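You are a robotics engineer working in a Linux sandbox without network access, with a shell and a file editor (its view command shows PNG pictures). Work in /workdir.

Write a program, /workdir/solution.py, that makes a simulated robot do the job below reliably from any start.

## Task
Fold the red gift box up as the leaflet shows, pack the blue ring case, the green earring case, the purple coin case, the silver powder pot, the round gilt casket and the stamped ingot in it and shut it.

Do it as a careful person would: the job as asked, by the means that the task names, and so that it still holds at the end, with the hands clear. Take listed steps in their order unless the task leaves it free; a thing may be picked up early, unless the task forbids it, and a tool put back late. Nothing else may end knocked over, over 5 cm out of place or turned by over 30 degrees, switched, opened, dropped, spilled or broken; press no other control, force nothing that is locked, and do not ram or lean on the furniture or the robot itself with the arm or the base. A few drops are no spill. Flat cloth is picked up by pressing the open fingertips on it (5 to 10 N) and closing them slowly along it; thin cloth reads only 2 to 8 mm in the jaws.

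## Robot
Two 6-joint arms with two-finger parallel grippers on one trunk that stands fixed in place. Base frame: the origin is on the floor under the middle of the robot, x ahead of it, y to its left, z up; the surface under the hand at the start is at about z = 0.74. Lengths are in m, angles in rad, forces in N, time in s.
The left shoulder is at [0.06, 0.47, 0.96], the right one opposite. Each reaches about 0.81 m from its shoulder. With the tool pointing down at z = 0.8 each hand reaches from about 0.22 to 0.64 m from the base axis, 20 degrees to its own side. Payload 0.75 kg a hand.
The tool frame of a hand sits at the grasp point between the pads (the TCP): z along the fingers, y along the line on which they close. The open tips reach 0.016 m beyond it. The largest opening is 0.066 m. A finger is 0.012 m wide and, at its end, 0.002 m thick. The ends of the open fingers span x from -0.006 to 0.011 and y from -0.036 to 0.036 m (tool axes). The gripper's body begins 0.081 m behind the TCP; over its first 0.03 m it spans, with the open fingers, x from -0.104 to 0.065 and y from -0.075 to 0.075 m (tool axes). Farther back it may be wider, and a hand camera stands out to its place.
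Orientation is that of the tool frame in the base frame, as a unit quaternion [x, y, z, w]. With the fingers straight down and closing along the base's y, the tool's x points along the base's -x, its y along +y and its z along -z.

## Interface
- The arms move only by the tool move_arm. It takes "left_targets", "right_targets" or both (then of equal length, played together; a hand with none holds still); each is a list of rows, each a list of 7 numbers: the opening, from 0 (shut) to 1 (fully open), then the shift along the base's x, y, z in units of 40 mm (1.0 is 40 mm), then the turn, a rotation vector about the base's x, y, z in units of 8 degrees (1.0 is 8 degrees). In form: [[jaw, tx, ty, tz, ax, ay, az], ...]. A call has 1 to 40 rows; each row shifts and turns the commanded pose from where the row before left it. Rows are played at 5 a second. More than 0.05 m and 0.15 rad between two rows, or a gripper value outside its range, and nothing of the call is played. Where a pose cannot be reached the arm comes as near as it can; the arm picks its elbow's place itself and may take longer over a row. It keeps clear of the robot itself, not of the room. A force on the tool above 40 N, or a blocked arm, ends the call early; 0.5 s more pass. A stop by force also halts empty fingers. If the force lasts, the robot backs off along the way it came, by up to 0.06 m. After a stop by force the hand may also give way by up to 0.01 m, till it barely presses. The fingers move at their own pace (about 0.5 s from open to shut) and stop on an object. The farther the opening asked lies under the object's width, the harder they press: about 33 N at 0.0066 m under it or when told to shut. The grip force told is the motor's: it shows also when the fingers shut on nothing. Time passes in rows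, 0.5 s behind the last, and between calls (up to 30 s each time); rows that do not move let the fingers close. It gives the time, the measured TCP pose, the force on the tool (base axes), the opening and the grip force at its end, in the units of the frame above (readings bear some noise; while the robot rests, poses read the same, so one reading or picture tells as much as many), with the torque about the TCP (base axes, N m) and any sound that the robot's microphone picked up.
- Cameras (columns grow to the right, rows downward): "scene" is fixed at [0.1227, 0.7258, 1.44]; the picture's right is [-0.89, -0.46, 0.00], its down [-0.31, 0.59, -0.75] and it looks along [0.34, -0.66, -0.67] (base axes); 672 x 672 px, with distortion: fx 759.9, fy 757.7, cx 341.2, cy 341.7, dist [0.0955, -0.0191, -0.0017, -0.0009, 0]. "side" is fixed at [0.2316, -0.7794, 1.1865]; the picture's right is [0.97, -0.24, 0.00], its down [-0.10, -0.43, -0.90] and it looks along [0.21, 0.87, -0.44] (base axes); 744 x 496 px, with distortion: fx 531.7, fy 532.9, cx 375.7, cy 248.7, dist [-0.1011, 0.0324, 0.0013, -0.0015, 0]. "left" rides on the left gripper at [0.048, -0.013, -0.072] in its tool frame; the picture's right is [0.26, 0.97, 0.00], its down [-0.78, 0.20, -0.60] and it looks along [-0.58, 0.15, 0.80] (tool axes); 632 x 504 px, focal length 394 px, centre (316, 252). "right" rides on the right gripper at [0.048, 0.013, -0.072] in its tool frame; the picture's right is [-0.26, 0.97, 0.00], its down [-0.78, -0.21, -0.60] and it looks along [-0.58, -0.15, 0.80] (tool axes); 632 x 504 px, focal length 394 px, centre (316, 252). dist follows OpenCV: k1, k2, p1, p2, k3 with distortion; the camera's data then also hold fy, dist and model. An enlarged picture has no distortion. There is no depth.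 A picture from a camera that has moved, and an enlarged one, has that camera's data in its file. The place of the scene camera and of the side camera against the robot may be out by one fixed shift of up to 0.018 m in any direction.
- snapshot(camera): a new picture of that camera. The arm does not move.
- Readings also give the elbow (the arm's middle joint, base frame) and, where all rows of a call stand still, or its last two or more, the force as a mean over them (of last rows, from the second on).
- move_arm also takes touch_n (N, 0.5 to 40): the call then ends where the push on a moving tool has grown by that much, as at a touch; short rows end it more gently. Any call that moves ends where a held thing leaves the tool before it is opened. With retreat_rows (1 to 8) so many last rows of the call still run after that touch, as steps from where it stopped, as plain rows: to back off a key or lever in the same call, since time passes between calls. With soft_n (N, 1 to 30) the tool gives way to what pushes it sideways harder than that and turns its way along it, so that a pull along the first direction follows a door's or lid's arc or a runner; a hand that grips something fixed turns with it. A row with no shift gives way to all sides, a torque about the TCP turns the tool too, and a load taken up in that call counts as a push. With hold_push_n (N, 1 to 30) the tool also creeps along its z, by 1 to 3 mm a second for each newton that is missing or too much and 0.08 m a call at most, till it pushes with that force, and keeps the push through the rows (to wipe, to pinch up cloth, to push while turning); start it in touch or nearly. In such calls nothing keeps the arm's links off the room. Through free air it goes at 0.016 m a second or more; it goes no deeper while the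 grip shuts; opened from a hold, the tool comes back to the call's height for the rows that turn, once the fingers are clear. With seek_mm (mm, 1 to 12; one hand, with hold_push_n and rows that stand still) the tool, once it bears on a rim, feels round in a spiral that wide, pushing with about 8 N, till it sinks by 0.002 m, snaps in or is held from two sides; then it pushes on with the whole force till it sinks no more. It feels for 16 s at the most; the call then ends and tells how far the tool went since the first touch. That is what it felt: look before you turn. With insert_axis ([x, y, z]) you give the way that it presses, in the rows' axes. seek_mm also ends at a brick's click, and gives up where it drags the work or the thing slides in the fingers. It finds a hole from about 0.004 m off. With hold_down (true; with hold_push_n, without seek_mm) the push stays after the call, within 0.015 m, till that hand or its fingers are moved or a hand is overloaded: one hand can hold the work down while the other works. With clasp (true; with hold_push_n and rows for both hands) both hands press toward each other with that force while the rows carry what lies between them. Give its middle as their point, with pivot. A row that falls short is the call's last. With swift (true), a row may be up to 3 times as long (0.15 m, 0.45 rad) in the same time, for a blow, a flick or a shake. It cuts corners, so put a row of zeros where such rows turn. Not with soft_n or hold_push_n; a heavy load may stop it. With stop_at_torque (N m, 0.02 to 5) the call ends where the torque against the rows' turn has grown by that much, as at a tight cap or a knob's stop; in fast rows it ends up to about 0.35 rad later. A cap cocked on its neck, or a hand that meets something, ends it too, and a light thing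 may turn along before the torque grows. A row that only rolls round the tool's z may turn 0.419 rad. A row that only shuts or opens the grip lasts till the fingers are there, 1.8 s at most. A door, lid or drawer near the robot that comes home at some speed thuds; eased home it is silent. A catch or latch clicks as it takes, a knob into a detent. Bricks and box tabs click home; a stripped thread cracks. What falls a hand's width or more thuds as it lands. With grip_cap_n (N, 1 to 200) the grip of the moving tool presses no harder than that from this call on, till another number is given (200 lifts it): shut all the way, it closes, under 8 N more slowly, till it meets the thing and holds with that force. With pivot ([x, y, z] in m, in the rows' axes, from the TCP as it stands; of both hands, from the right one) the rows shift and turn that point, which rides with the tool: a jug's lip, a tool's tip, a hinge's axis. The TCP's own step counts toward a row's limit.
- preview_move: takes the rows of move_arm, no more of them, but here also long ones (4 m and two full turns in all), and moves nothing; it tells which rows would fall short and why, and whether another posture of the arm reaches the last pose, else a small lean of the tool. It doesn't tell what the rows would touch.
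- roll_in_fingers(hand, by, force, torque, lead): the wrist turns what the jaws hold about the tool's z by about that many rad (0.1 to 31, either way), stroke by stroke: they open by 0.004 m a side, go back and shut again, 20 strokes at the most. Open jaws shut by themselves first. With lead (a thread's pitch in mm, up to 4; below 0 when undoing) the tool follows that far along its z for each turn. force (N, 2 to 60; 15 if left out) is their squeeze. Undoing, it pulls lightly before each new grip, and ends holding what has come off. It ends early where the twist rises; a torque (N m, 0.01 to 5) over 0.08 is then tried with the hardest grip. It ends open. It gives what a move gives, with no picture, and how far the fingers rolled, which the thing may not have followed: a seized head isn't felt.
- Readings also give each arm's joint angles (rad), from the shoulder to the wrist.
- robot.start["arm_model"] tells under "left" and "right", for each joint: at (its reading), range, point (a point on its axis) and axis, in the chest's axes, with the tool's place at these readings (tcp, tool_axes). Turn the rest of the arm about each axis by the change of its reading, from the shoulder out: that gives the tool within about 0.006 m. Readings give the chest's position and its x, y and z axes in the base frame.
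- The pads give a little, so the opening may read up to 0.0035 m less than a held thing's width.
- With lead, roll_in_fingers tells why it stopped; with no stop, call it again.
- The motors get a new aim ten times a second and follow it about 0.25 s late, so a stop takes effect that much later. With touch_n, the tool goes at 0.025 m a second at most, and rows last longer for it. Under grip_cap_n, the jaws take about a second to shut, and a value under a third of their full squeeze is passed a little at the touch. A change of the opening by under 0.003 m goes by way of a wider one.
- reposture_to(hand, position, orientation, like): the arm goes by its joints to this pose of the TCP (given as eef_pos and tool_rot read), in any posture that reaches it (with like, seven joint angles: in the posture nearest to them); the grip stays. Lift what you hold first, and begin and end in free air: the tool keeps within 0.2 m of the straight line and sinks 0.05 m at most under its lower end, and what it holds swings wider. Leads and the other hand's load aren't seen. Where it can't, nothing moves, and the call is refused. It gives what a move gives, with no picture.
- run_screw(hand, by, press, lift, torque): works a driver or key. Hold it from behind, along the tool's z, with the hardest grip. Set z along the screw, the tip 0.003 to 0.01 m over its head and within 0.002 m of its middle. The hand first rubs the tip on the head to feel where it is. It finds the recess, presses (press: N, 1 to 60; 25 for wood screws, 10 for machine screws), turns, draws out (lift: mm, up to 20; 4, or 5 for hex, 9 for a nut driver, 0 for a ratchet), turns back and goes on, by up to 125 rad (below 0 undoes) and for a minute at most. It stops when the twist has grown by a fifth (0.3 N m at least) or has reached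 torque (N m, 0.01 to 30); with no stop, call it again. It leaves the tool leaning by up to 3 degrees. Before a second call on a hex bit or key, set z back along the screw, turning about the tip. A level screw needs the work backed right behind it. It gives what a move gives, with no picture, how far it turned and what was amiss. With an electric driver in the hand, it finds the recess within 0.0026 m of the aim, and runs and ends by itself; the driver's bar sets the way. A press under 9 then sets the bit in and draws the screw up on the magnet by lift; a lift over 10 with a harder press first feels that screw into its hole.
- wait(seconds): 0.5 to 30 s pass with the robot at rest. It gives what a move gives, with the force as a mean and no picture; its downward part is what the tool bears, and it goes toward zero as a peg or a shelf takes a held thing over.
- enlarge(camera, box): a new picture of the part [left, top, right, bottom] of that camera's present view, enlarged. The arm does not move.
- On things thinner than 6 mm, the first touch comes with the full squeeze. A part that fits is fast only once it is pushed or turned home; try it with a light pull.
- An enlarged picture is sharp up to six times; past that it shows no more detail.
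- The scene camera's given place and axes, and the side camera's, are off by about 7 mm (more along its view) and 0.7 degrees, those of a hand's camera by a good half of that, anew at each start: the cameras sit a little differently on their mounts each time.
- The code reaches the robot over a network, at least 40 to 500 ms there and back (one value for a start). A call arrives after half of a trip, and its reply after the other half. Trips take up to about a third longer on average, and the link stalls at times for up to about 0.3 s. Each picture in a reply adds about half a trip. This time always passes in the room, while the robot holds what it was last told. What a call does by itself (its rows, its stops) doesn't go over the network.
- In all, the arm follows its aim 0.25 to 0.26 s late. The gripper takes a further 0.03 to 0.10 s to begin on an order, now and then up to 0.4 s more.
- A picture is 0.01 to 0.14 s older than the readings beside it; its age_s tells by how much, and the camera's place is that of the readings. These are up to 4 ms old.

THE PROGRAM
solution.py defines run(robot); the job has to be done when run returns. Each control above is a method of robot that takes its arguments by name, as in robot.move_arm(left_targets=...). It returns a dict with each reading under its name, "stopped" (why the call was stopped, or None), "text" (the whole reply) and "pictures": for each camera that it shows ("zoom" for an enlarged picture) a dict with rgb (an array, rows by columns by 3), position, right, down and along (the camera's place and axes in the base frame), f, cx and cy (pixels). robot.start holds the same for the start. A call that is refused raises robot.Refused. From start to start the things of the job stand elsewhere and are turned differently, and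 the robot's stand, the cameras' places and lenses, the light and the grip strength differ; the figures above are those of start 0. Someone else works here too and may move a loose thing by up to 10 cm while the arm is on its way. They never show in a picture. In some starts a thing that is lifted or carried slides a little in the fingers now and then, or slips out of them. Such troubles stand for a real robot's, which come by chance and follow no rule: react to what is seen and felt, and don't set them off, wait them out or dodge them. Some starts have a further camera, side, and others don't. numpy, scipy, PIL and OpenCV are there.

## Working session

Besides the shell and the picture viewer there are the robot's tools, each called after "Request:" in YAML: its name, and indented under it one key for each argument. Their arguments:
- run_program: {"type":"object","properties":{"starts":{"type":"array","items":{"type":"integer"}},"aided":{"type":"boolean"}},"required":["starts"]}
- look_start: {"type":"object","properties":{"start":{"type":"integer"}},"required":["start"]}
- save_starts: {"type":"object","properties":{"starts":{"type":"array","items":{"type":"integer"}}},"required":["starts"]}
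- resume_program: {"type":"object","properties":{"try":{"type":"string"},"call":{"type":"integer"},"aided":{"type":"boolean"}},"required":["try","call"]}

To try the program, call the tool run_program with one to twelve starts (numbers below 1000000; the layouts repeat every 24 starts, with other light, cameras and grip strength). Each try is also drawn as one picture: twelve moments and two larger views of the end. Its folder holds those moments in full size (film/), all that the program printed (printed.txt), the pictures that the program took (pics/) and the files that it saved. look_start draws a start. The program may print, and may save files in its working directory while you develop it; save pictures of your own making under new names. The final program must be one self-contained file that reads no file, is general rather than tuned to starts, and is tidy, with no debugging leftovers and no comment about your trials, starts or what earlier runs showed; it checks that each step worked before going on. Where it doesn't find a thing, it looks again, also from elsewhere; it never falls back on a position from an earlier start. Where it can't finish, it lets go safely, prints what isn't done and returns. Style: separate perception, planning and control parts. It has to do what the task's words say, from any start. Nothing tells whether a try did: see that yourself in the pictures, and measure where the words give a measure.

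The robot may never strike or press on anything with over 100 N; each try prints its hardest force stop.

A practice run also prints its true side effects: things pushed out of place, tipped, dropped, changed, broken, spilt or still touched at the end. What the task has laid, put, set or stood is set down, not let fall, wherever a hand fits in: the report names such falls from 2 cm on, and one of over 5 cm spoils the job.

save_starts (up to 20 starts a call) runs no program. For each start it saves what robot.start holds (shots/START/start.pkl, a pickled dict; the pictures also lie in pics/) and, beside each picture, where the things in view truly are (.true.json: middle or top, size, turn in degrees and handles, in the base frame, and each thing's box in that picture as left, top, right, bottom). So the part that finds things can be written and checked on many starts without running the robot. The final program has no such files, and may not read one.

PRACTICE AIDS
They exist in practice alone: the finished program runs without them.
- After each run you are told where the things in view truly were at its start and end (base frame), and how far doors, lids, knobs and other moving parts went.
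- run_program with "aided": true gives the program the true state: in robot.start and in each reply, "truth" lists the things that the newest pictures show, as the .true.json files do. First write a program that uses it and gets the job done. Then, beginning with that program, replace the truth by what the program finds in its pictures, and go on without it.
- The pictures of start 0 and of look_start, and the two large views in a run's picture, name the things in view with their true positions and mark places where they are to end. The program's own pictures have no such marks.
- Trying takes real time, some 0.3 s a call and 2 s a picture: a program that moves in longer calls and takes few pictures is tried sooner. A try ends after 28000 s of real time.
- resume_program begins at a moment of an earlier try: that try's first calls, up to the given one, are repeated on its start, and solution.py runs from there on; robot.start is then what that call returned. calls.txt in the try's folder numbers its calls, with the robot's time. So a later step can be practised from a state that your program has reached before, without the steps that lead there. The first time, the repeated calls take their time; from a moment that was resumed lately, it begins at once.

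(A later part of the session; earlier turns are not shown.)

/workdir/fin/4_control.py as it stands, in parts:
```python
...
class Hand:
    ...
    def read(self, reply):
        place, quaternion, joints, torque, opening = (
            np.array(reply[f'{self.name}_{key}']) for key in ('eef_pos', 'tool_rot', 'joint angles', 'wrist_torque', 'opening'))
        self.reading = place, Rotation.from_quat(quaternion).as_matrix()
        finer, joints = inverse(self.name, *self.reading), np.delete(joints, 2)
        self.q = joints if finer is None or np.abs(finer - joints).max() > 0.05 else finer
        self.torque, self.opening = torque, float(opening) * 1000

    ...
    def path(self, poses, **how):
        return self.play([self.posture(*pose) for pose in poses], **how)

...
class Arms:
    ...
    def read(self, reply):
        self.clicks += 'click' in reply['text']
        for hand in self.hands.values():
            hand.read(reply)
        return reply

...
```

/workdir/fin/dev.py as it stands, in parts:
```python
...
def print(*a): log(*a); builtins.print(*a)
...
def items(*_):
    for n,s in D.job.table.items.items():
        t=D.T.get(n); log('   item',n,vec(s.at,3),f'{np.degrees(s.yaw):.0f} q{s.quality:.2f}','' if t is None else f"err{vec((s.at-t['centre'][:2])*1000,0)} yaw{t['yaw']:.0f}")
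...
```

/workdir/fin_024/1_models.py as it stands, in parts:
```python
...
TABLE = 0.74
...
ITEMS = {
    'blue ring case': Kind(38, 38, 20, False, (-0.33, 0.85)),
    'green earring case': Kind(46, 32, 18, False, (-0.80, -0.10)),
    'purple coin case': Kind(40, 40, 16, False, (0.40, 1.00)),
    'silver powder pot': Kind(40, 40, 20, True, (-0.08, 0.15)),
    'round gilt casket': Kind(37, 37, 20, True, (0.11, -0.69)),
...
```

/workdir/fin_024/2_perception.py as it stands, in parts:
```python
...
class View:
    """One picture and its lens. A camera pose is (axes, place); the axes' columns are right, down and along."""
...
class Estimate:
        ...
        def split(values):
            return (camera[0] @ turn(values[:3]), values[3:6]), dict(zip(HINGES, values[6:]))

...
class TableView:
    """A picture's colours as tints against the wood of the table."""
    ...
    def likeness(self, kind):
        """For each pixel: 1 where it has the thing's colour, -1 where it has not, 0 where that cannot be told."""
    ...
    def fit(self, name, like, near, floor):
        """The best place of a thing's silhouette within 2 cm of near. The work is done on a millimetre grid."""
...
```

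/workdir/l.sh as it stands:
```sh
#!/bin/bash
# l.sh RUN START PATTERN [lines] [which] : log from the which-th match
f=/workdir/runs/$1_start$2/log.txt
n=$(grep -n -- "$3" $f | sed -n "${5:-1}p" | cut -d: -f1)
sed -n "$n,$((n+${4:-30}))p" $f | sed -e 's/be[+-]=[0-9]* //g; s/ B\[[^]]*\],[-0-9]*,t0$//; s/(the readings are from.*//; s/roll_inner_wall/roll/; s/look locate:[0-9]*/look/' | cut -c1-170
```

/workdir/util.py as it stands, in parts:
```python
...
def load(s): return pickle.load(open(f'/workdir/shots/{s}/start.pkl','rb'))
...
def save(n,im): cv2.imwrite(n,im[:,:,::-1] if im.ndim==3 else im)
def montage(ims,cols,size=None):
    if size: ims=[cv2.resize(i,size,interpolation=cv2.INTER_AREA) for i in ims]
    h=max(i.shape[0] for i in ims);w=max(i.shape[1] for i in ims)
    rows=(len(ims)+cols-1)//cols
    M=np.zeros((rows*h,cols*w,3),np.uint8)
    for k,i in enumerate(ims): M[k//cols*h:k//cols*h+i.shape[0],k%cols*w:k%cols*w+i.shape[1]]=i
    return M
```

View /workdir/tmp/m.png

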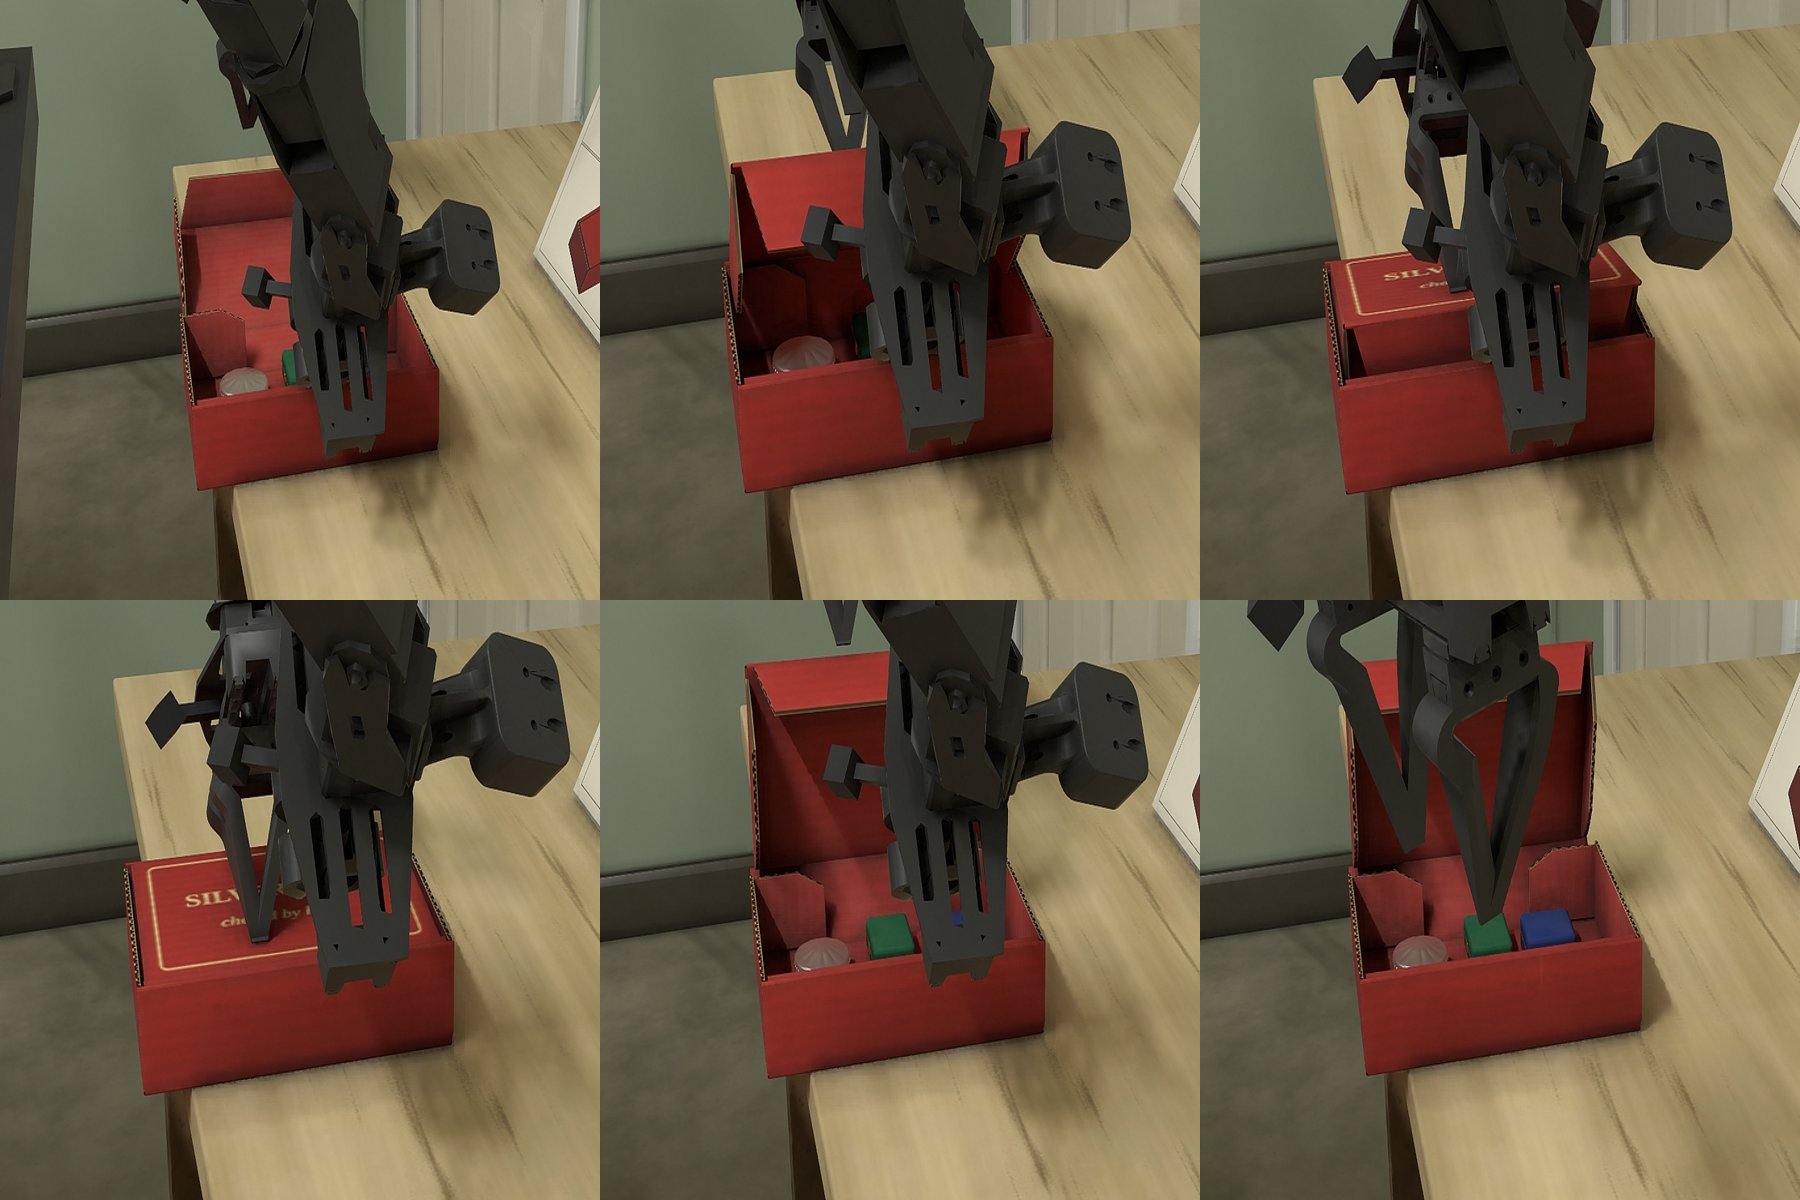

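```bash
cd /workdir; ls; ls runs | sed 's/_start.*//' | uniq -c | tr '\n' ' '; grep -l "wait" x*.py | tr '\n' ' '; sed -n 1,400p fin/1_models.py | grep -n "PANELS" -A32 | sed -n 1,75p
```

```text
b.sh
cal1.py
cal2.py
cal3.py
cal4.py
cal5.py
ch.py
dry.py
dry2.py
e1.py
e10.py
e11.py
e12.py
e13.py
e14.py
e15.py
e16.py
e17.py
e2.py
e3.py
e4.py
e5.py
e6.py
e7.py
e8.py
e9.py
exlib.py
fin
fin_024
fitarm.py
fitfr.py
fitk.py
fitk2.py
kin.py
l.sh
last.sh
lay.py
lg.sh
lg2.sh
lib.py
mk.sh
mz.py
pics
reach.py
rp.py
runs
shots
solution.py
sq.py
src
src_015
src_019
src_020
st.py
start0
t1.py
tmp
tq.py
ts.py
util.py
x24.py
x25.py
      1 003       1 004       1 005       1 006       2 007       2 008       4 009       3 010       3 011       4 012       4 013       3 014       3 015       1 016       4 017       4 018       6 019      10 020      10 021       6 022       1 023       8 024      12 025 x24.py x25.py 195:PANELS = make_panels()
196:NAMES = list(PANELS)
197-HINGES = NAMES[1:]
198-
199-
200-def panel_poses(angles):
201-    """Each panel's turn and shift (m) in the box frame."""
202-    poses = {'floor': (np.eye(3), np.zeros(3))}
203-    for name in HINGES:
204:        panel = PANELS[name]
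205-        bend = turn(np.radians(angles.get(name, 0.0)) * np.array([*panel.axis, 0.0]))
206-        pivot = np.array([*panel.hinge, THICK / 2]) / 1000
207-        axes, shift = poses[panel.parent]
208-        poses[name] = (axes @ bend, shift + axes @ (pivot - bend @ pivot))
209-    return poses
210-
211-
212-def panel_outlines(angles):
213-    """The panels' outlines (m) in the box frame."""
214-    return [np.c_[outline, np.full(len(outline), THICK)] / 1000 @ axes.T + shift
215:            for name, (axes, shift) in panel_poses(angles).items() for outline in PANELS[name].outlines]
216-
217-
218-def carried_by(hinges):
219-    """The panels that turn with these hinges."""
220-    names = list(hinges)
221-    for name in HINGES:
222:        if PANELS[name].parent in names and name not in names:
223-            names.append(name)
224-    return names
225-
226-
227-def is_fold(name, ends):
228-    """Whether the edge of a panel between these two ends (mm) is a fold, not a cut."""
229:    folds = [panel for other, panel in PANELS.items() if panel.parent and name in (other, panel.parent)]
230-    return any(np.abs((ends - panel.hinge) @ panel.axis[::-1]).max() < 2 for panel in folds)
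231-
232-
233-def make_solids():
234-    """The panels as convex slabs, and marks along their edges (panel, place, tangent)."""
235-    slabs, marks = [], []
236-    for index, name in enumerate(NAMES):
237:        for outline in PANELS[name].outlines:
238-            starts = np.array(outline, float)
239-            ends = np.roll(starts, -1, 0)
240-            tangents = (ends - starts) / np.linalg.norm(ends - starts, axis=1)[:, None]
241-            normals = np.c_[tangents[:, 1], -tangents[:, 0], np.zeros(len(starts))]
242-            offsets = np.r_[THICK, 0, np.sum(normals[:, :2] * starts, 1)] / 1000
243-            red = np.array([True, True] + [is_fold(name, np.array(edge)) for edge in zip(starts, ends)])
244-            slabs.append((index, np.vstack([UP, -UP, normals]), offsets, red))
245-            for start, end, tangent in zip(starts, ends, tangents):
246-                count = max(1, int(np.linalg.norm(end - start) / 4))
247-                marks += [[index, *(start + (end - start) * (k + 0.5) / count) / 1000, z / 1000, *tangent, 0]
248-                          for k in range(count) for z in (0, THICK)]
249-    return slabs, np.array(marks)
250-
251-
252-SLABS, MARKS = make_solids()
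253-
254-
255-def place_marks(poses, chosen):
256-    """The places and tangents of the chosen marks in the box frame."""
257-    panel = MARKS[chosen, 0].astype(int)
258-    axes = np.array([poses[name][0] for name in NAMES])[panel]
259-    shifts = np.array([poses[name][1] for name in NAMES])[panel]
260-    return np.einsum('nij,nj->ni', axes, MARKS[chosen, 1:4]) + shifts, np.einsum('nij,nj->ni', axes, MARKS[chosen, 4:])
261-
262-
263-def cast(poses, eye, rays):
264-    """For rays in the box frame: the range, the panel that is hit (-1 for none) and whether it is red there."""
265-    nearest, panel, red = np.full(len(rays), np.inf), np.full(len(rays), -1), np.zeros(len(rays), bool)
266-    for index, normals, offsets, printed in SLABS:
267-        axes, shift = poses[NAMES[index]]
268-        normals = normals @ axes.T
269-        slopes = rays @ normals.T
```

```bash
cd /workdir; sed -n 150,195p fin/1_models.py; grep -n "def rest_after" -A5 fin/1_models.py
```

```text
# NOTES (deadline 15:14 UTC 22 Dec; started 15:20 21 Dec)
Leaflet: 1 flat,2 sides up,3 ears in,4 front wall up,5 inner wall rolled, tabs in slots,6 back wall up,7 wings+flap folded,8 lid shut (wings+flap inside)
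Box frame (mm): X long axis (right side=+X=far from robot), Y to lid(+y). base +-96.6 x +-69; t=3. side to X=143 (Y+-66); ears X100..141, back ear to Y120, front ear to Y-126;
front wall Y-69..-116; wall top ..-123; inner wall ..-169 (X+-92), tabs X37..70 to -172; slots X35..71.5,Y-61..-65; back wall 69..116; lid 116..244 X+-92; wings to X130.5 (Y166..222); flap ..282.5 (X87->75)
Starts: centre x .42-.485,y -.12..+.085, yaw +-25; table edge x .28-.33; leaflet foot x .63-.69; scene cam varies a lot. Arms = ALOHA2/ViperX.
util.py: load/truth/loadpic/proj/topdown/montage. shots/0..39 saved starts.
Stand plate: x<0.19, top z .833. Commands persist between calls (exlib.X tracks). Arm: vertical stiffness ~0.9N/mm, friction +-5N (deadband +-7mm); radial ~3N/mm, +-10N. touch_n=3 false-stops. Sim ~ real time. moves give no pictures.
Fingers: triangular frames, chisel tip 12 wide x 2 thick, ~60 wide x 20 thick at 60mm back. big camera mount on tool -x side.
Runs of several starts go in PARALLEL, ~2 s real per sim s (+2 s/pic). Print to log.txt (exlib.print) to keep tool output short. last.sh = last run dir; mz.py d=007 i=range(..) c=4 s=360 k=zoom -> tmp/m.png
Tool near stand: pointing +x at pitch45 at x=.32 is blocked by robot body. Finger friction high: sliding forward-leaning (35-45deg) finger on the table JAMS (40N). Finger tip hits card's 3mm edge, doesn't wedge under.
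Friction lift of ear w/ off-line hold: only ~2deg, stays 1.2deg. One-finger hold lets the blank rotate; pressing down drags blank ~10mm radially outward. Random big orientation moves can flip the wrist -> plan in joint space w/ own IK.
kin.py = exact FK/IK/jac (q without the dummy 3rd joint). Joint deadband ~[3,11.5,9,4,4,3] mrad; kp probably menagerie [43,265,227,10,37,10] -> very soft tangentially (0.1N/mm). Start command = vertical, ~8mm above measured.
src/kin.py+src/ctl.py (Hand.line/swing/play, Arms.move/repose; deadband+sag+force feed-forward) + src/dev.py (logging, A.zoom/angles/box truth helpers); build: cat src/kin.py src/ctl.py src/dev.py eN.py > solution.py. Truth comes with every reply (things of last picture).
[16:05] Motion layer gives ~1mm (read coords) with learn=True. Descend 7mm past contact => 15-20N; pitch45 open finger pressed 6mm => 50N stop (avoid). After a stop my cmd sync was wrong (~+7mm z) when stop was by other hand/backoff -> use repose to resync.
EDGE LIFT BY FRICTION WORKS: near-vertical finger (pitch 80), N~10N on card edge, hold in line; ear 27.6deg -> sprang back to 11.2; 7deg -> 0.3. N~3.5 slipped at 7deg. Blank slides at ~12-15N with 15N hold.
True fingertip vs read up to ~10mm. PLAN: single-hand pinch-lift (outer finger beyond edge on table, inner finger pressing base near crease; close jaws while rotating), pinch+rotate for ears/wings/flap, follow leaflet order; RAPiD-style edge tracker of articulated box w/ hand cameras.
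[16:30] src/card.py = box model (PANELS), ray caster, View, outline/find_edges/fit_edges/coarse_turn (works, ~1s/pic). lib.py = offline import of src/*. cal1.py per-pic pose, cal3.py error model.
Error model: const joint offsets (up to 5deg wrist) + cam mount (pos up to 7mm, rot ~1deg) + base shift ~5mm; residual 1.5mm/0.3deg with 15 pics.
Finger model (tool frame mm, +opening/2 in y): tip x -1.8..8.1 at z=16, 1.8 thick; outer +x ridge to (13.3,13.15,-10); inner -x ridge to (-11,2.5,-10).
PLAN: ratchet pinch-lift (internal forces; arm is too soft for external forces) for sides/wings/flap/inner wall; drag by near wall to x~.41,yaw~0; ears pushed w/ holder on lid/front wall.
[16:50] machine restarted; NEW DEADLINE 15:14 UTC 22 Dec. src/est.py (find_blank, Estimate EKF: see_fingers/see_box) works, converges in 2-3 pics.
    tcp, tool, places, _ = chain(hand, q)
    gripper = [(tcp - tool[:, 2] * back, size) for back, size in ((0, 0.065), (0.05, 0.09), (0.12, 0.15))]
    return gripper + [(place, 0.08) for place in np.linspace(places[3], places[2], 5)]


# ---- The card

THICK = 3.0
Panel = namedtuple('Panel', 'parent hinge axis outlines')


def rectangle(x0, x1, y0, y1):
    return [(x0, y0), (x1, y0), (x1, y1), (x0, y1)]


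def make_panels():
    """The blank's panels, each after the one that it hangs on. Names ending in + are far, in - near."""
    floor = [rectangle(-96.6, 96.6, -61, 69), rectangle(-96.6, 96.6, -69, -65), rectangle(-96.6, -71.5, -65, -61),
             rectangle(-35, 35, -65, -61), rectangle(71.5, 96.6, -65, -61)]
    inner = [[(-91, -169), (91, -169), (93, -123), (-93, -123)], rectangle(37, 70, -172, -169),
             rectangle(-70, -37, -172, -169)]
    panels = {
        'floor': Panel(None, (0, 0), (1, 0), floor),
        'front': Panel('floor', (0, -69), (-1, 0), [rectangle(-98.1, 98.1, -117.5, -69)]),
        'top': Panel('front', (0, -116), (-1, 0), [rectangle(-93, 93, -123, -116)]),
        'inner': Panel('top', (0, -123), (-1, 0), inner),
        'back': Panel('floor', (0, 69), (1, 0), [rectangle(-96.5, 96.5, 69, 117.1)]),
        'lid': Panel('back', (0, 116), (1, 0), [rectangle(-92.8, 92.8, 116, 245)]),
        'flap': Panel('lid', (0, 244), (1, 0), [[(-87, 244), (87, 244), (75, 282.5), (-75, 282.5)]]),
    }
    for sign, end in ((1, '+'), (-1, '-')):
        def mirrored(*outline):
            return [[(sign * x, y) for x, y in outline][::sign]]

        side = 'side' + end
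        panels[side] = Panel('floor', (sign * 96.6, 0), (0, -sign), mirrored(*rectangle(96.6, 143, -67.2, 67.2)))
        panels['front ear' + end] = Panel(side, (0, -66), (-1, 0), mirrored(
            (99.6, -126), (131, -126), (141, -106), (141, -66), (99.6, -66)))
        panels['back ear' + end] = Panel(side, (0, 66), (1, 0), mirrored(
            (99.6, 66), (141, 66), (141, 101), (131, 120), (99.6, 120)))
        panels['wing' + end] = Panel('lid', (sign * 92, 0), (0, -sign), mirrored(
            (92, 122.6), (100, 124), (110, 131.3), (119.6, 144.3), (130.5, 165.3), (130.5, 222.3), (92, 237.6)))
    return panels


PANELS = make_panels()
279:def rest_after(bend):
280-    """The angle to which a crease springs back after it was bent this far."""
281-    return 0.6 * max(0.0, bend - 13)
282-
283-
284-# ---- The things to pack. A tint is (log red/green, log blue/green), less that of the table's wood.
```

```bash
cd /workdir; ls runs/025_start20; grep -v "^#" runs/025_start20/printed.txt | head -40 | cut -c1-300; ls runs/025_start20/*.txt; ls start0/pics; cat start0/pics/000_scene.json | head -c 600
```

```text
calls.txt
film
film.png
log.txt
looks.pkl
ov_004_left.jpg
ov_005_right.jpg
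ov_007_left.jpg
ov_008_right.jpg
ov_010_left.jpg
ov_011_right.jpg
ov_013_left.jpg
ov_014_right.jpg
ov_043_left.jpg
ov_050_left.jpg
ov_051_right.jpg
ov_054_left.jpg
ov_061_left.jpg
ov_068_left.jpg
ov_069_right.jpg
ov_072_left.jpg
ov_079_left.jpg
ov_086_left.jpg
ov_089_left.jpg
ov_095_left.jpg
ov_098_left.jpg
ov_106_left.jpg
ov_108_left.jpg
ov_113_left.jpg
ov_119_left.jpg
ov_122_left.jpg
ov_129_left.jpg
ov_131_left.jpg
ov_134_left.jpg
ov_140_left.jpg
ov_143_left.jpg
ov_150_left.jpg
ov_152_left.jpg
ov_155_left.jpg
ov_161_left.jpg
ov_164_left.jpg
ov_173_left.jpg
ov_180_left.jpg
ov_187_left.jpg
ov_195_left.jpg
ov_200_left.jpg
ov_206_left.jpg
ov_209_left.jpg
ov_216_left.jpg
ov_222_left.jpg
ov_229_left.jpg
ov_231_left.jpg
ov_238_left.jpg
ov_242_left.jpg
ov_248_left.jpg
ov_254_right.jpg
ov_261_right.jpg
ov_263_right.jpg
ov_270_right.jpg
ov_281_right.jpg
ov_289_right.jpg
ov_292_left.jpg
ov_297_right.jpg
ov_325_right.jpg
ov_363_right.jpg
ov_365_left.jpg
ov_370_right.jpg
ov_400_right.jpg
ov_402_left.jpg
ov_407_right.jpg
ov_437_right.jpg
ov_439_left.jpg
ov_444_right.jpg
ov_474_right.jpg
ov_476_left.jpg
ov_481_right.jpg
ov_511_right.jpg
ov_517_left.jpg
ov_523_left.jpg
ov_526_left.jpg
ov_533_left.jpg
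ov_536_left.jpg
ov_542_left.jpg
ov_545_left.jpg
ov_552_left.jpg
ov_559_left.jpg
ov_562_left.jpg
ov_568_left.jpg
ov_571_left.jpg
ov_580_left.jpg
ov_587_left.jpg
ov_595_left.jpg
ov_602_left.jpg
ov_605_left.jpg
ov_611_left.jpg
ov_614_left.jpg
ov_623_left.jpg
ov_630_left.jpg
ov_637_left.jpg
ov_644_left.jpg
ov_647_left.jpg
ov_653_left.jpg
ov_656_left.jpg
ov_659_right.jpg
ov_670_left.jpg
ov_680_left.jpg
ov_691_right.jpg
ov_702_left.jpg
ov_713_right.jpg
ov_723_right.jpg
ov_726_right.jpg
ov_731_left.jpg
ov_775_right.jpg
pics
pics.pkl
printed.txt
solution.py
FRONT FAILED the tabs of the inner wall do not take
Stopped: the lid does not stay shut. Not done: shut the lid
runs/025_start20/calls.txt
runs/025_start20/log.txt
runs/025_start20/printed.txt
000_left.json
000_left.png
000_right.json
000_right.png
000_scene.json
000_scene.png
000_side.json
000_side.png
{"position": [0.1227, 0.7258, 1.44], "right": [-0.887, -0.4617, 0.0], "down": [-0.3077, 0.5911, -0.7456], "along": [0.3443, -0.6614, -0.6664], "f": 759.9, "cx": 341.2, "cy": 341.7, "fy": 757.7, "dist": [0.0955, -0.0191, -0.0017, -0.0009, 0], "model": "radial", "age_s": 0.036}
```

```bash
cd /workdir; ./l.sh 025 7 "== bend_top" 27 | sed -e 's/s[+-]=[0-9]* //g; s/fe[+-]=[0-9]* //g' | cut -c1-140; echo; ./l.sh 025 9 "== bend_top" 27 | sed -e 's/s[+-]=[0-9]* //g; s/fe[+-]=[0-9]* //g' | cut -c1-140 | sed -n 5,22p; grep -n "face_front" runs/025_start7/log.txt | head -3 | cut -c1-260
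```

```text
== bend_top  t=801
#349 bend_top:1808 r at[0 -142 16] e[0.3 0.7 -0.1] F[-4 -1 5] o29.5 | inner=26 s+=86
#350 bend_top:1808 r at[-1 -138 32] e[-1.2 0.3 -2.2] F[1 1 -8] o29.8 | front=6 inner=29 top=3
#351 bend_top:1808 r at[2 -132 49] e[1.7 -1.8 -1.0] F[-1 -1 -8] o29.9 | back=2 front=9 inner=34 top=5 B[0.409 -0.058 0.743],1,t2
#352 bend_top:1808 r at[2 -123 63] e[1.6 -2.6 -1.0] F[-0 -2 -9] o29.8 | back=3 front=13 inner=42 top=8 B[0.409 -0.057 0.745],1,t3
#353 bend_top:1808 r at[2 -115 72] e[1.6 -2.2 0.1] F[1 -3 -6] o29.8 | back=4 front=19 inner=46 top=10 B[0.409 -0.057 0.746],1,t4
#354 bend_top:1809 r at[-0 -118 66] e[-0.5 0.9 0.1] F[-4 -6 -0] o22.6 | back=3 front=21 inner=44 top=9 B[0.408 -0.057 0.745],1,t3
#355 bend_top:1809 r at[-1 -117 52] e[-0.9 -3.3 -5.7] F[-4 -7 5] o22.5 | front=18 inner=50 top=10
#356 bend_top:1809 r at[0 -111 48] e[0.2 -1.4 -0.4] F[-8 -9 6] o22.5 | front=15 inner=65 top=14
#357 bend_top:1809 r at[2 -109 44] e[1.8 -2.1 0.8] F[-7 -10 6] o22.8 | front=18 inner=66 top=13
#358 bend_top:1809 r at[4 -114 35] e[4.0 -11.0 -3.3] F[1 -12 8] o14.1 | front=7 inner=73 top=13
#359 bend_top:1809 r at[5 -111 35] e[5.4 -9.4 -0.3] F[-9 -23 9] o14.2 | front=6 inner=73 top=13
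#360 bend_top:1809 r at[6 -110 34] e[6.4 -8.7 -0.9] F[-6 -22 9] o14.4 | front=6 inner=74 top=13
#361 bend_top:1809 r at[7 -109 34] e[6.7 -7.7 -0.7] F[8 -17 -2] o14.4 | front=6 inner=74 top=13
#362 bend_top:1809 r at[6 -108 35] e[6.2 -6.2 0.1] F[9 -18 -1] o14.5 | front=7 inner=73 top=13
#363 bend_top:1810 r at[5 -107 36] e[-1.3 0.8 1.0] F[3 -18 0] o13.8 | front=7 inner=72 top=13
#364 bend_top:1817 r at[4 -150 91] e[-0.1 -1.6 -0.8] F[10 3 -5] o29.8 | front=7 inner=39 top=2
#366 look r ok 40/61 m0,0 29/42 0.9s B[0.4058 -0.0537 0.4] front=13 top=25 inner=11 | inner=39 top=2
#367 let_go:1575 l at[17 64 51] e[0.9 1.6 -5.2] F[8 -9 -8] o0.0 | inner=39 top=2
#370 look r ok 167/194 m0,2 42/53 1.5s B[0.4111 -0.0456 0.3] front=3 top=11 inner=35 | front=7 inner=39 top=2
== crease ('inner', (14,)) t=832
#373 look l ok 181/209 m0,1 0.6s B[0.4118 -0.0448 0.2] front=3 top=10 inner=35 | s-=86
#375 hold_down:1566 l at[10 53 3] e[-0.3 1.5 0.1] F[-7 7 14] o0.1 | s+=86
#376 hold_down:1568 l at[10 54 3] e[0.1 0.2 -0.2] F[9 -8 11] o0.1 | s+=86
#378 look r ok 62/66 m0,0 0.4s B[0.4119 -0.0445 0.2] front=3 top=10 inner=36 | inner=39 top=2
== bend_top  t=848
#380 bend_top:1808 r at[3 -145 16] e[3.0 -2.5 0.4] F[-7 -5 4] o30.0 | front=7 inner=56 top=6
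#381 bend_top:1808 r at[2 -140 31] e[2.3 -1.7 -2.7] F[2 -1 -9] o29.6 | front=17 inner=52 top=6 B[0.413 -0.046 0.743],0,t1

#304 bend_top:1808 r at[-0 -122 63] e[-0.1 -1.9 -0.3] F[-1 -3 -8] o30.0 | front=25 inner=30 top=9 B[0.407 -0.054 0.742],1,t1
#305 bend_top:1808 r at[0 -112 73] e[0.1 0.4 1.0] F[-2 -3 -8] o29.9 | front=36 inner=30 top=9 B[0.407 -0.054 0.742],1,t1
#306 bend_top:1809 r at[1 -119 65] e[1.3 -0.5 -0.5] F[-6 -6 1] o22.5 | front=33 inner=29 top=8
#307 bend_top:1809 r at[1 -119 50] e[0.9 -4.8 -7.1] F[-6 -7 4] o22.7 | front=28 inner=29 top=7
#308 bend_top:1809 r at[3 -110 50] e[2.9 -0.7 1.6] F[-5 -9 6] o22.6 | front=35 inner=28 top=8
#309 bend_top:1809 r at[2 -110 42] e[2.0 -2.7 -1.5] F[-7 -10 4] o22.6 | front=34 inner=23 top=6
#310 bend_top:1809 r at[2 -106 41] e[1.5 -2.9 2.8] F[1 -10 11] o12.1 | front=43 inner=20 top=5
#311 bend_top:1809 r at[-3 -97 33] e[-2.8 4.2 -1.9] F[-5 -8 3] o11.6 | front=46 inner=19 top=4
#312 bend_top:1809 r at[-4 -97 32] e[-4.1 4.1 -2.9] F[10 3 -10] o11.5 | front=45 inner=19 top=4
#313 bend_top:1809 r at[-5 -97 33] e[-5.1 4.0 -1.8] F[9 4 -10] o11.5 | front=45 inner=19 top=4 B[0.407 -0.053 0.742],1,t1
#314 bend_top:1809 r at[-2 -100 34] e[-2.5 1.7 -0.4] F[8 4 -10] o11.5 | front=44 inner=19 top=4 B[0.407 -0.053 0.742],1,t1
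#315 bend_top:1810 r at[-2 -100 35] e[0.4 -0.3 0.6] F[8 4 -2] o2.7 | front=48 inner=9 top=3 B[0.407 -0.053 0.742],1,t1
#316 bend_top:1810 r at[-1 -97 37] e[-1.5 6.2 4.0] F[-0 1 -8] o2.5 | front=55 inner=9 top=6
#317 bend_top:1810 r at[-1 -100 35] e[-1.2 5.9 4.8] F[-11 -5 5] o3.5 | front=51 inner=14 top=16
#318 bend_top:1810 r at[-1 -109 27] e[-0.8 -0.1 1.0] F[-13 -6 8] o4.6 | front=36 inner=15 top=40
#319 bend_top:1810 r at[-0 -113 22] e[-0.2 -1.9 -0.8] F[-14 -7 7] o5.1 | front=26 inner=15 top=60
#320 bend_top:1810 r at[0 -115 19] e[0.4 -1.9 0.2] F[-15 -10 8] o4.8 | front=22 inner=13 top=75
#321 bend_top:1810 r at[1 -117 15] e[1.2 -3.1 -0.1] F[-14 -11 7] o2.8 | front=14 inner=11 top=90
```

```bash
cd /workdir; sed -n 284,306p fin/1_models.py; grep -n "^class TableView" fin/2_perception.py; sed -n '/^Sighting/,$p' fin/2_perception.py; cat tmp/nl.py
```

```text
# ---- The things to pack. A tint is (log red/green, log blue/green), less that of the table's wood.

Kind = namedtuple('Kind', 'length width height round tint')
ITEMS = {
    'blue ring case': Kind(38, 38, 20, False, (-0.33, 0.85)),
    'green earring case': Kind(46, 32, 18, False, (-0.80, -0.10)),
    'purple coin case': Kind(40, 40, 16, False, (0.40, 1.00)),
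    'silver powder pot': Kind(40, 40, 20, True, (-0.08, 0.15)),
    'round gilt casket': Kind(37, 37, 20, True, (0.11, -0.69)),
    'stamped ingot': Kind(50, 24, 16, False, (-0.08, 0.15)),
}


def footprint(kind, yaw, margin=0.0):
    """The corners (m) of a thing's outline about its middle, grown by a margin in mm."""
    if kind.round:
        return heading(np.arange(0, 360, 15)).T * (kind.length / 2 + margin) / 1000
    half = np.array([kind.length, kind.width]) / 2 + margin
    return np.array([[1, 1], [-1, 1], [-1, -1], [1, -1]]) * half / 1000 @ rot_z(yaw)[:2, :2].T


def radius(kind):
    return np.linalg.norm(footprint(kind, 0)[0])
455:class TableView:
Sighting = namedtuple('Sighting', 'name at yaw quality')


class TableView:
    """A picture's colours as tints against the wood of the table."""

    def __init__(self, view, camera):
        self.view, self.camera = view, camera
        logs = np.log(cv2.GaussianBlur(view.rgb.astype(np.float32), (0, 0), 0.8) + 4)
        colour = np.dstack([logs[..., 0] - logs[..., 1], logs[..., 2] - logs[..., 1], logs[..., 1]])
        self.glare = view.rgb[..., 0] >= 253
        woody = (np.abs(colour[..., 0] - 0.12) < 0.15) & (np.abs(colour[..., 1] + 0.33) < 0.2) & ~view.blind & ~self.glare
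        ground = plane_grid(np.arange(0.3, 0.75, 0.004), np.arange(-0.5, 0.55, 0.004), TABLE)
        samples, seen = view.flat(np.dstack([colour, woody]), ground, camera)
        samples = samples[seen & (samples[..., 3] > 0.99)]
        colour = colour - (np.median(samples[:, :3], 0) if len(samples) > 50 else [0.12, -0.28, 5.15])
        self.tint, self.shade = colour[..., :2], colour[..., 2]
        self.wood = (np.linalg.norm(self.tint, axis=-1) < 0.085) & (self.shade > -0.6) | self.glare & (self.tint[..., 0] < 0.2)

    def likeness(self, kind):
        """For each pixel: 1 where it has the thing's colour, -1 where it has not, 0 where that cannot be told."""
        size = np.linalg.norm(kind.tint)
        along = self.tint @ kind.tint / size
        fits = np.abs(self.tint @ [-kind.tint[1], kind.tint[0]]) / size < 0.06 + 0.4 * along
        pale = size < 0.3
        if pale:
            fits &= (self.shade > -0.6) & (along < 0.5) & ~self.view.blind
        like = np.where(fits, np.clip(4 * along / size - 2, -1, 1), -1)
        hidden = self.view.blind & (like < 0) & (self.shade < -0.8)
        return np.where(hidden | self.glare & pale, 0, like).astype(np.float32)

    def fit(self, name, like, near, floor):
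        """The best place of a thing's silhouette within 2 cm of near. The work is done on a millimetre grid."""
        kind, reach, half = ITEMS[name], 20, 45
        steps = np.arange(-reach - half, reach + half + 1) / 1000
        middle = np.r_[near, floor + kind.height / 2000]
        layers, seen = self.view.flat(np.dstack([like, self.wood | self.view.red]),
                                      plane_grid(near[0] + steps, near[1] + steps, middle[2]), self.camera)
        evidence, ground = layers[..., 0] * seen, layers[..., 1] * seen
        eye, rise, fits = self.camera[1] - middle, kind.height * 0.00038, []
        for yaw in np.radians([0] if kind.round else np.arange(0, 90 if kind.length == kind.width else 180, 3)):
            corners = [eye[:2] + (footprint(kind, yaw, -0.9) - eye[:2]) * eye[2] / (eye[2] - z) for z in (-rise, rise)]
            shape = filled((2 * half + 1,) * 2, [np.vstack(corners)[:, ::-1] * 1000 + half])
            scores = cv2.GaussianBlur(cv2.matchTemplate(evidence, shape, cv2.TM_CCORR), (0, 0), 0.8) / shape.sum()
            fits.append((scores.max(), np.unravel_index(scores.argmax(), scores.shape), yaw, shape))
        score, (i, j), yaw, shape = max(fits, key=lambda f: f[0])
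        window = np.s_[i:i + 2 * half + 1, j:j + 2 * half + 1]
        rim = cv2.dilate(shape, cv2.getStructuringElement(cv2.MORPH_ELLIPSE, (17, 17))) > shape
        spill = np.clip(evidence[window][rim], 0, 1).sum() / shape.sum()
        quality = score - spill - max(0, 0.6 - ground[window][rim].mean())
        return Sighting(name, near + (np.array([i, j]) - reach) / 1000, yaw, quality)

    def find(self, name, near=(0.53, 0.04), reach=(0.29, 0.62), floor=TABLE):
        """The likeliest sighting of a thing within reach of near, or None."""
        kind = ITEMS[name]
        like = self.likeness(kind)
        xs, ys = (np.arange(middle - span, middle + span, 0.003) for middle, span in zip(near, reach))
        grid = plane_grid(xs, ys, floor + kind.height / 2000)
        evidence = np.prod(self.view.flat(np.clip(like, 0, 1), grid, self.camera), axis=0).astype(np.float32)
        blobs = cv2.GaussianBlur(evidence, (0, 0), 3.5) - cv2.GaussianBlur(evidence, (0, 0), 11)
        steep = np.linalg.norm(grid[..., :2] - self.camera[1][:2], axis=-1) < 1.6 * (self.camera[1][2] - TABLE)
        peaks = np.argwhere((blobs == cv2.dilate(blobs, np.ones((13, 13)))) & (blobs > 0.25) & steep)
        twins = [other for other in ITEMS if ITEMS[other].tint == kind.tint]
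        found = [max((self.fit(twin, like, grid[i, j, :2], floor) for twin in twins), key=lambda s: s.quality)
                 for i, j in sorted(peaks, key=lambda peak: -blobs[tuple(peak)])[:4]]
        return max((s for s in found if s.name == name and s.quality > 0.55), key=lambda s: s.quality, default=None)

    def cover(self, name, at, floor):
        """The share of a thing's place that shows something other than red card."""
        kind = ITEMS[name]
        offsets = np.linspace(-1, 1, 9) * kind.width / 3000
        grid = plane_grid(at[0] + offsets, at[1] + offsets, floor + kind.height / 1000)
        values, seen = self.view.flat(self.view.evidence(), grid, self.camera)
        return np.sum(seen & (values < 0)) / max(1, np.sum(seen & (values != 0)))

    def step_up(self, ground):
        """For a grid on the table's plane: how much it looks like an edge with wood beyond it, in +x."""
        colour, seen = self.view.flat(np.dstack([self.view.rgb, self.view.red]), ground, self.camera)
        logs, seen = np.log(colour[..., :3] + 8), seen & (colour[..., 3] < 0.1)
        near, far = logs[:-6], logs[6:]
        wood = (far[..., 0] - far[..., 2] > 0.12) & (far[..., 1] > np.log(75))
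        return np.pad(np.clip((far - near) @ [2, 0.5, -1.5], 0, 0.6) * wood * seen[:-6] * seen[6:], ((3, 3), (0, 0)))


class Table:
    """What is known of the table: its near edge, where it is bare, and where the things to pack lie."""
    CELL = 0.005
    GRID = plane_grid(np.arange(0.2, 0.85, CELL), np.arange(-0.6, 0.65, CELL), TABLE)

    def __init__(self):
        self.items = {}
        self.votes = np.zeros(self.GRID.shape[:2])
        self.strip = plane_grid(np.arange(0.235, 0.385, 0.001), np.arange(-0.46, 0.46, 0.004), TABLE)
        self.steps = np.zeros(len(self.strip))

    @property
    def edge(self):
        return self.strip[np.convolve(self.steps, np.ones(5), 'same').argmax(), 0, 0]

    def take(self, sight, names):
        """Takes in a picture, looking for these things."""
        self.steps += sight.step_up(self.strip).sum(1)
        wood = np.where(sight.view.blind | sight.glare, 0, np.where(sight.wood, 1, -0.5))
        self.votes += np.prod(sight.view.flat(wood, self.GRID, sight.camera), axis=0)
        for name in names:
            found = sight.find(name)
            if found is None:
                continue
            rivals = [s for s in self.items.values() if s.name == name or np.linalg.norm(s.at - found.at) < 0.025]
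            if all(found.quality > s.quality for s in rivals):
                self.items = {s.name: s for s in self.items.values() if all(s is not rival for rival in rivals)}
                self.items[name] = found

    def cells(self, points):
        """The grid's (row, column) under these points."""
        cells = np.round((points[:, :2] - self.GRID[0, 0, :2]) / self.CELL).astype(int)
        return tuple(np.clip(cells, 0, np.array(self.votes.shape) - 1).T)

    def room(self):
        """For each cell of the grid: how far the bare wood reaches round it."""
        bare = cv2.medianBlur((self.votes > 0).astype(np.uint8), 5) & (self.GRID[..., 0] > self.edge)
        return cv2.distanceTransform(bare, cv2.DIST_L2, 5) * self.CELL

    def clutter(self):
        """The cells at the back of the table where something wide stands, which may be tall."""
        return grown(~grown(self.room() > 0, 13), 15) & (self.GRID[..., 0] > 0.6)
# new library, offline
import sys,glob; sys.path[:0]=['/workdir','/workdir/tmp']
for f in sorted(glob.glob('/workdir/fin/[1-9]_*.py')): exec(compile(open(f).read(),f,'exec'))
from util import load,truth,loadpic,save,montage
np.set_printoptions(precision=3,suppress=True,linewidth=200)
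def old_est(d):
    E=Estimate(); E.x=d['x'].copy(); E.cov=d['P'].copy(); E.posture=dict(d['last']); E.fingers_seen=set(d['fingers']); E.box_seen=dict(d['views']); E.doubt=np.array(d['loose']); return E
NEW={'fear+':'front ear+','fear-':'front ear-','bear+':'back ear+','bear-':'back ear-'}
def overlay(v,cam,ang):
    im=v.rgb.copy(); im[v.blind]=im[v.blind]//2+np.array([0,0,90],np.uint8)
    for p in outline(v,cam,panel_poses(ang))[1]: cv2.circle(im,tuple(np.round(p*16).astype(int).tolist()),20,(0,255,255),-1,cv2.LINE_AA,4)
    return im
```

```bash
cd /workdir; export OMP_NUM_THREADS=1 OPENBLAS_NUM_THREADS=1; cat > tmp/ck.py <<'E'
exec(open('/workdir/tmp/nl.py').read())
import pickle,re,json,os
def pics(run):
    out=[]
    with open(run+'/pics.pkl','rb') as f:
        while True:
            try: out.append(pickle.load(f))
            except EOFError: break
    fs=sorted((f for f in glob.glob(run+'/pics/*.png') if f.endswith(('left.png','right.png')) and not os.path.basename(f).startswith('000')),key=lambda f:int(os.path.basename(f).split('_')[0]))
    assert len(fs)==len(out),(len(fs),len(out))
    for p,f in zip(out,fs): p['f']=f
    return out
def sight(p):
    pic=json.load(open(p['f'][:-4]+'.json')); pic={k:np.array(v) if isinstance(v,list) else v for k,v in pic.items()}; pic['rgb']=cv2.imread(p['f'])[:,:,::-1].copy()
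    v=View(pic); v.blind=np.unpackbits(p['blind'])[:v.blind.size].reshape(v.blind.shape).astype(bool)
    return TableView(v,p['cam'])
def true_items(k):
    out={}
    for f in glob.glob(f'/workdir/shots/{k}/pics/*.true.json'):
        for t in json.load(open(f)):
            if t['name'] in ITEMS: out[t['name']]=t
    return out
E
cat > tmp/ck1.py <<'E'
exec(open('/workdir/tmp/ck.py').read())
ims=[]
for k in (1,4,7,12,3,9,13,23):
    P=[p for p in pics(f'runs/025_start{k}') if p['by'].startswith('sight')]
    t=true_items(k).get('round gilt casket'); 
    if t is None: print(k,'none'); continue
    c=np.array(t['centre']); best=[]
    for p in P:
        R,o=p['cam']; d=(c-o)@R
        if d[2]>0.05:
            u,v=d[0]/d[2]*394+316,d[1]/d[2]*394+252
            if 30<u<600 and 30<v<470: best.append((d[2],p['n'],u,v,p))
    best.sort(key=lambda b:b[:2])
    for z,n,u,v,p in best[:1]+best[-2:]:
        s=sight(p); like=s.likeness(ITEMS['round gilt casket']); f=s.fit('round gilt casket',like,c[:2],TABLE)
        r=int(0.04/z*394); M=np.float32([[100/r,0,100-u*100/r],[0,100/r,100-v*100/r]])
        a=cv2.warpAffine(s.view.rgb,M,(200,200)); b=cv2.warpAffine(np.dstack([(like+1)*127,s.wood*255,s.view.blind*255]).astype(np.uint8),M,(200,200))
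        cv2.putText(a,f'{k} n{n} q{f.quality:.2f}',(2,14),0,0.5,(0,0,255),1); ims+= [a,b]
save('tmp/m.png',montage(ims,6))
E
python3 tmp/ck1.py
```

```text
Traceback (most recent call last):
  File "/workdir/tmp/ck1.py", line 5, in <module>
    t=true_items(k).get('round gilt casket');
      ~~~~~~~~~~^^^
  File "<string>", line 21, in true_items
TypeError: string indices must be integers, not 'str'
```

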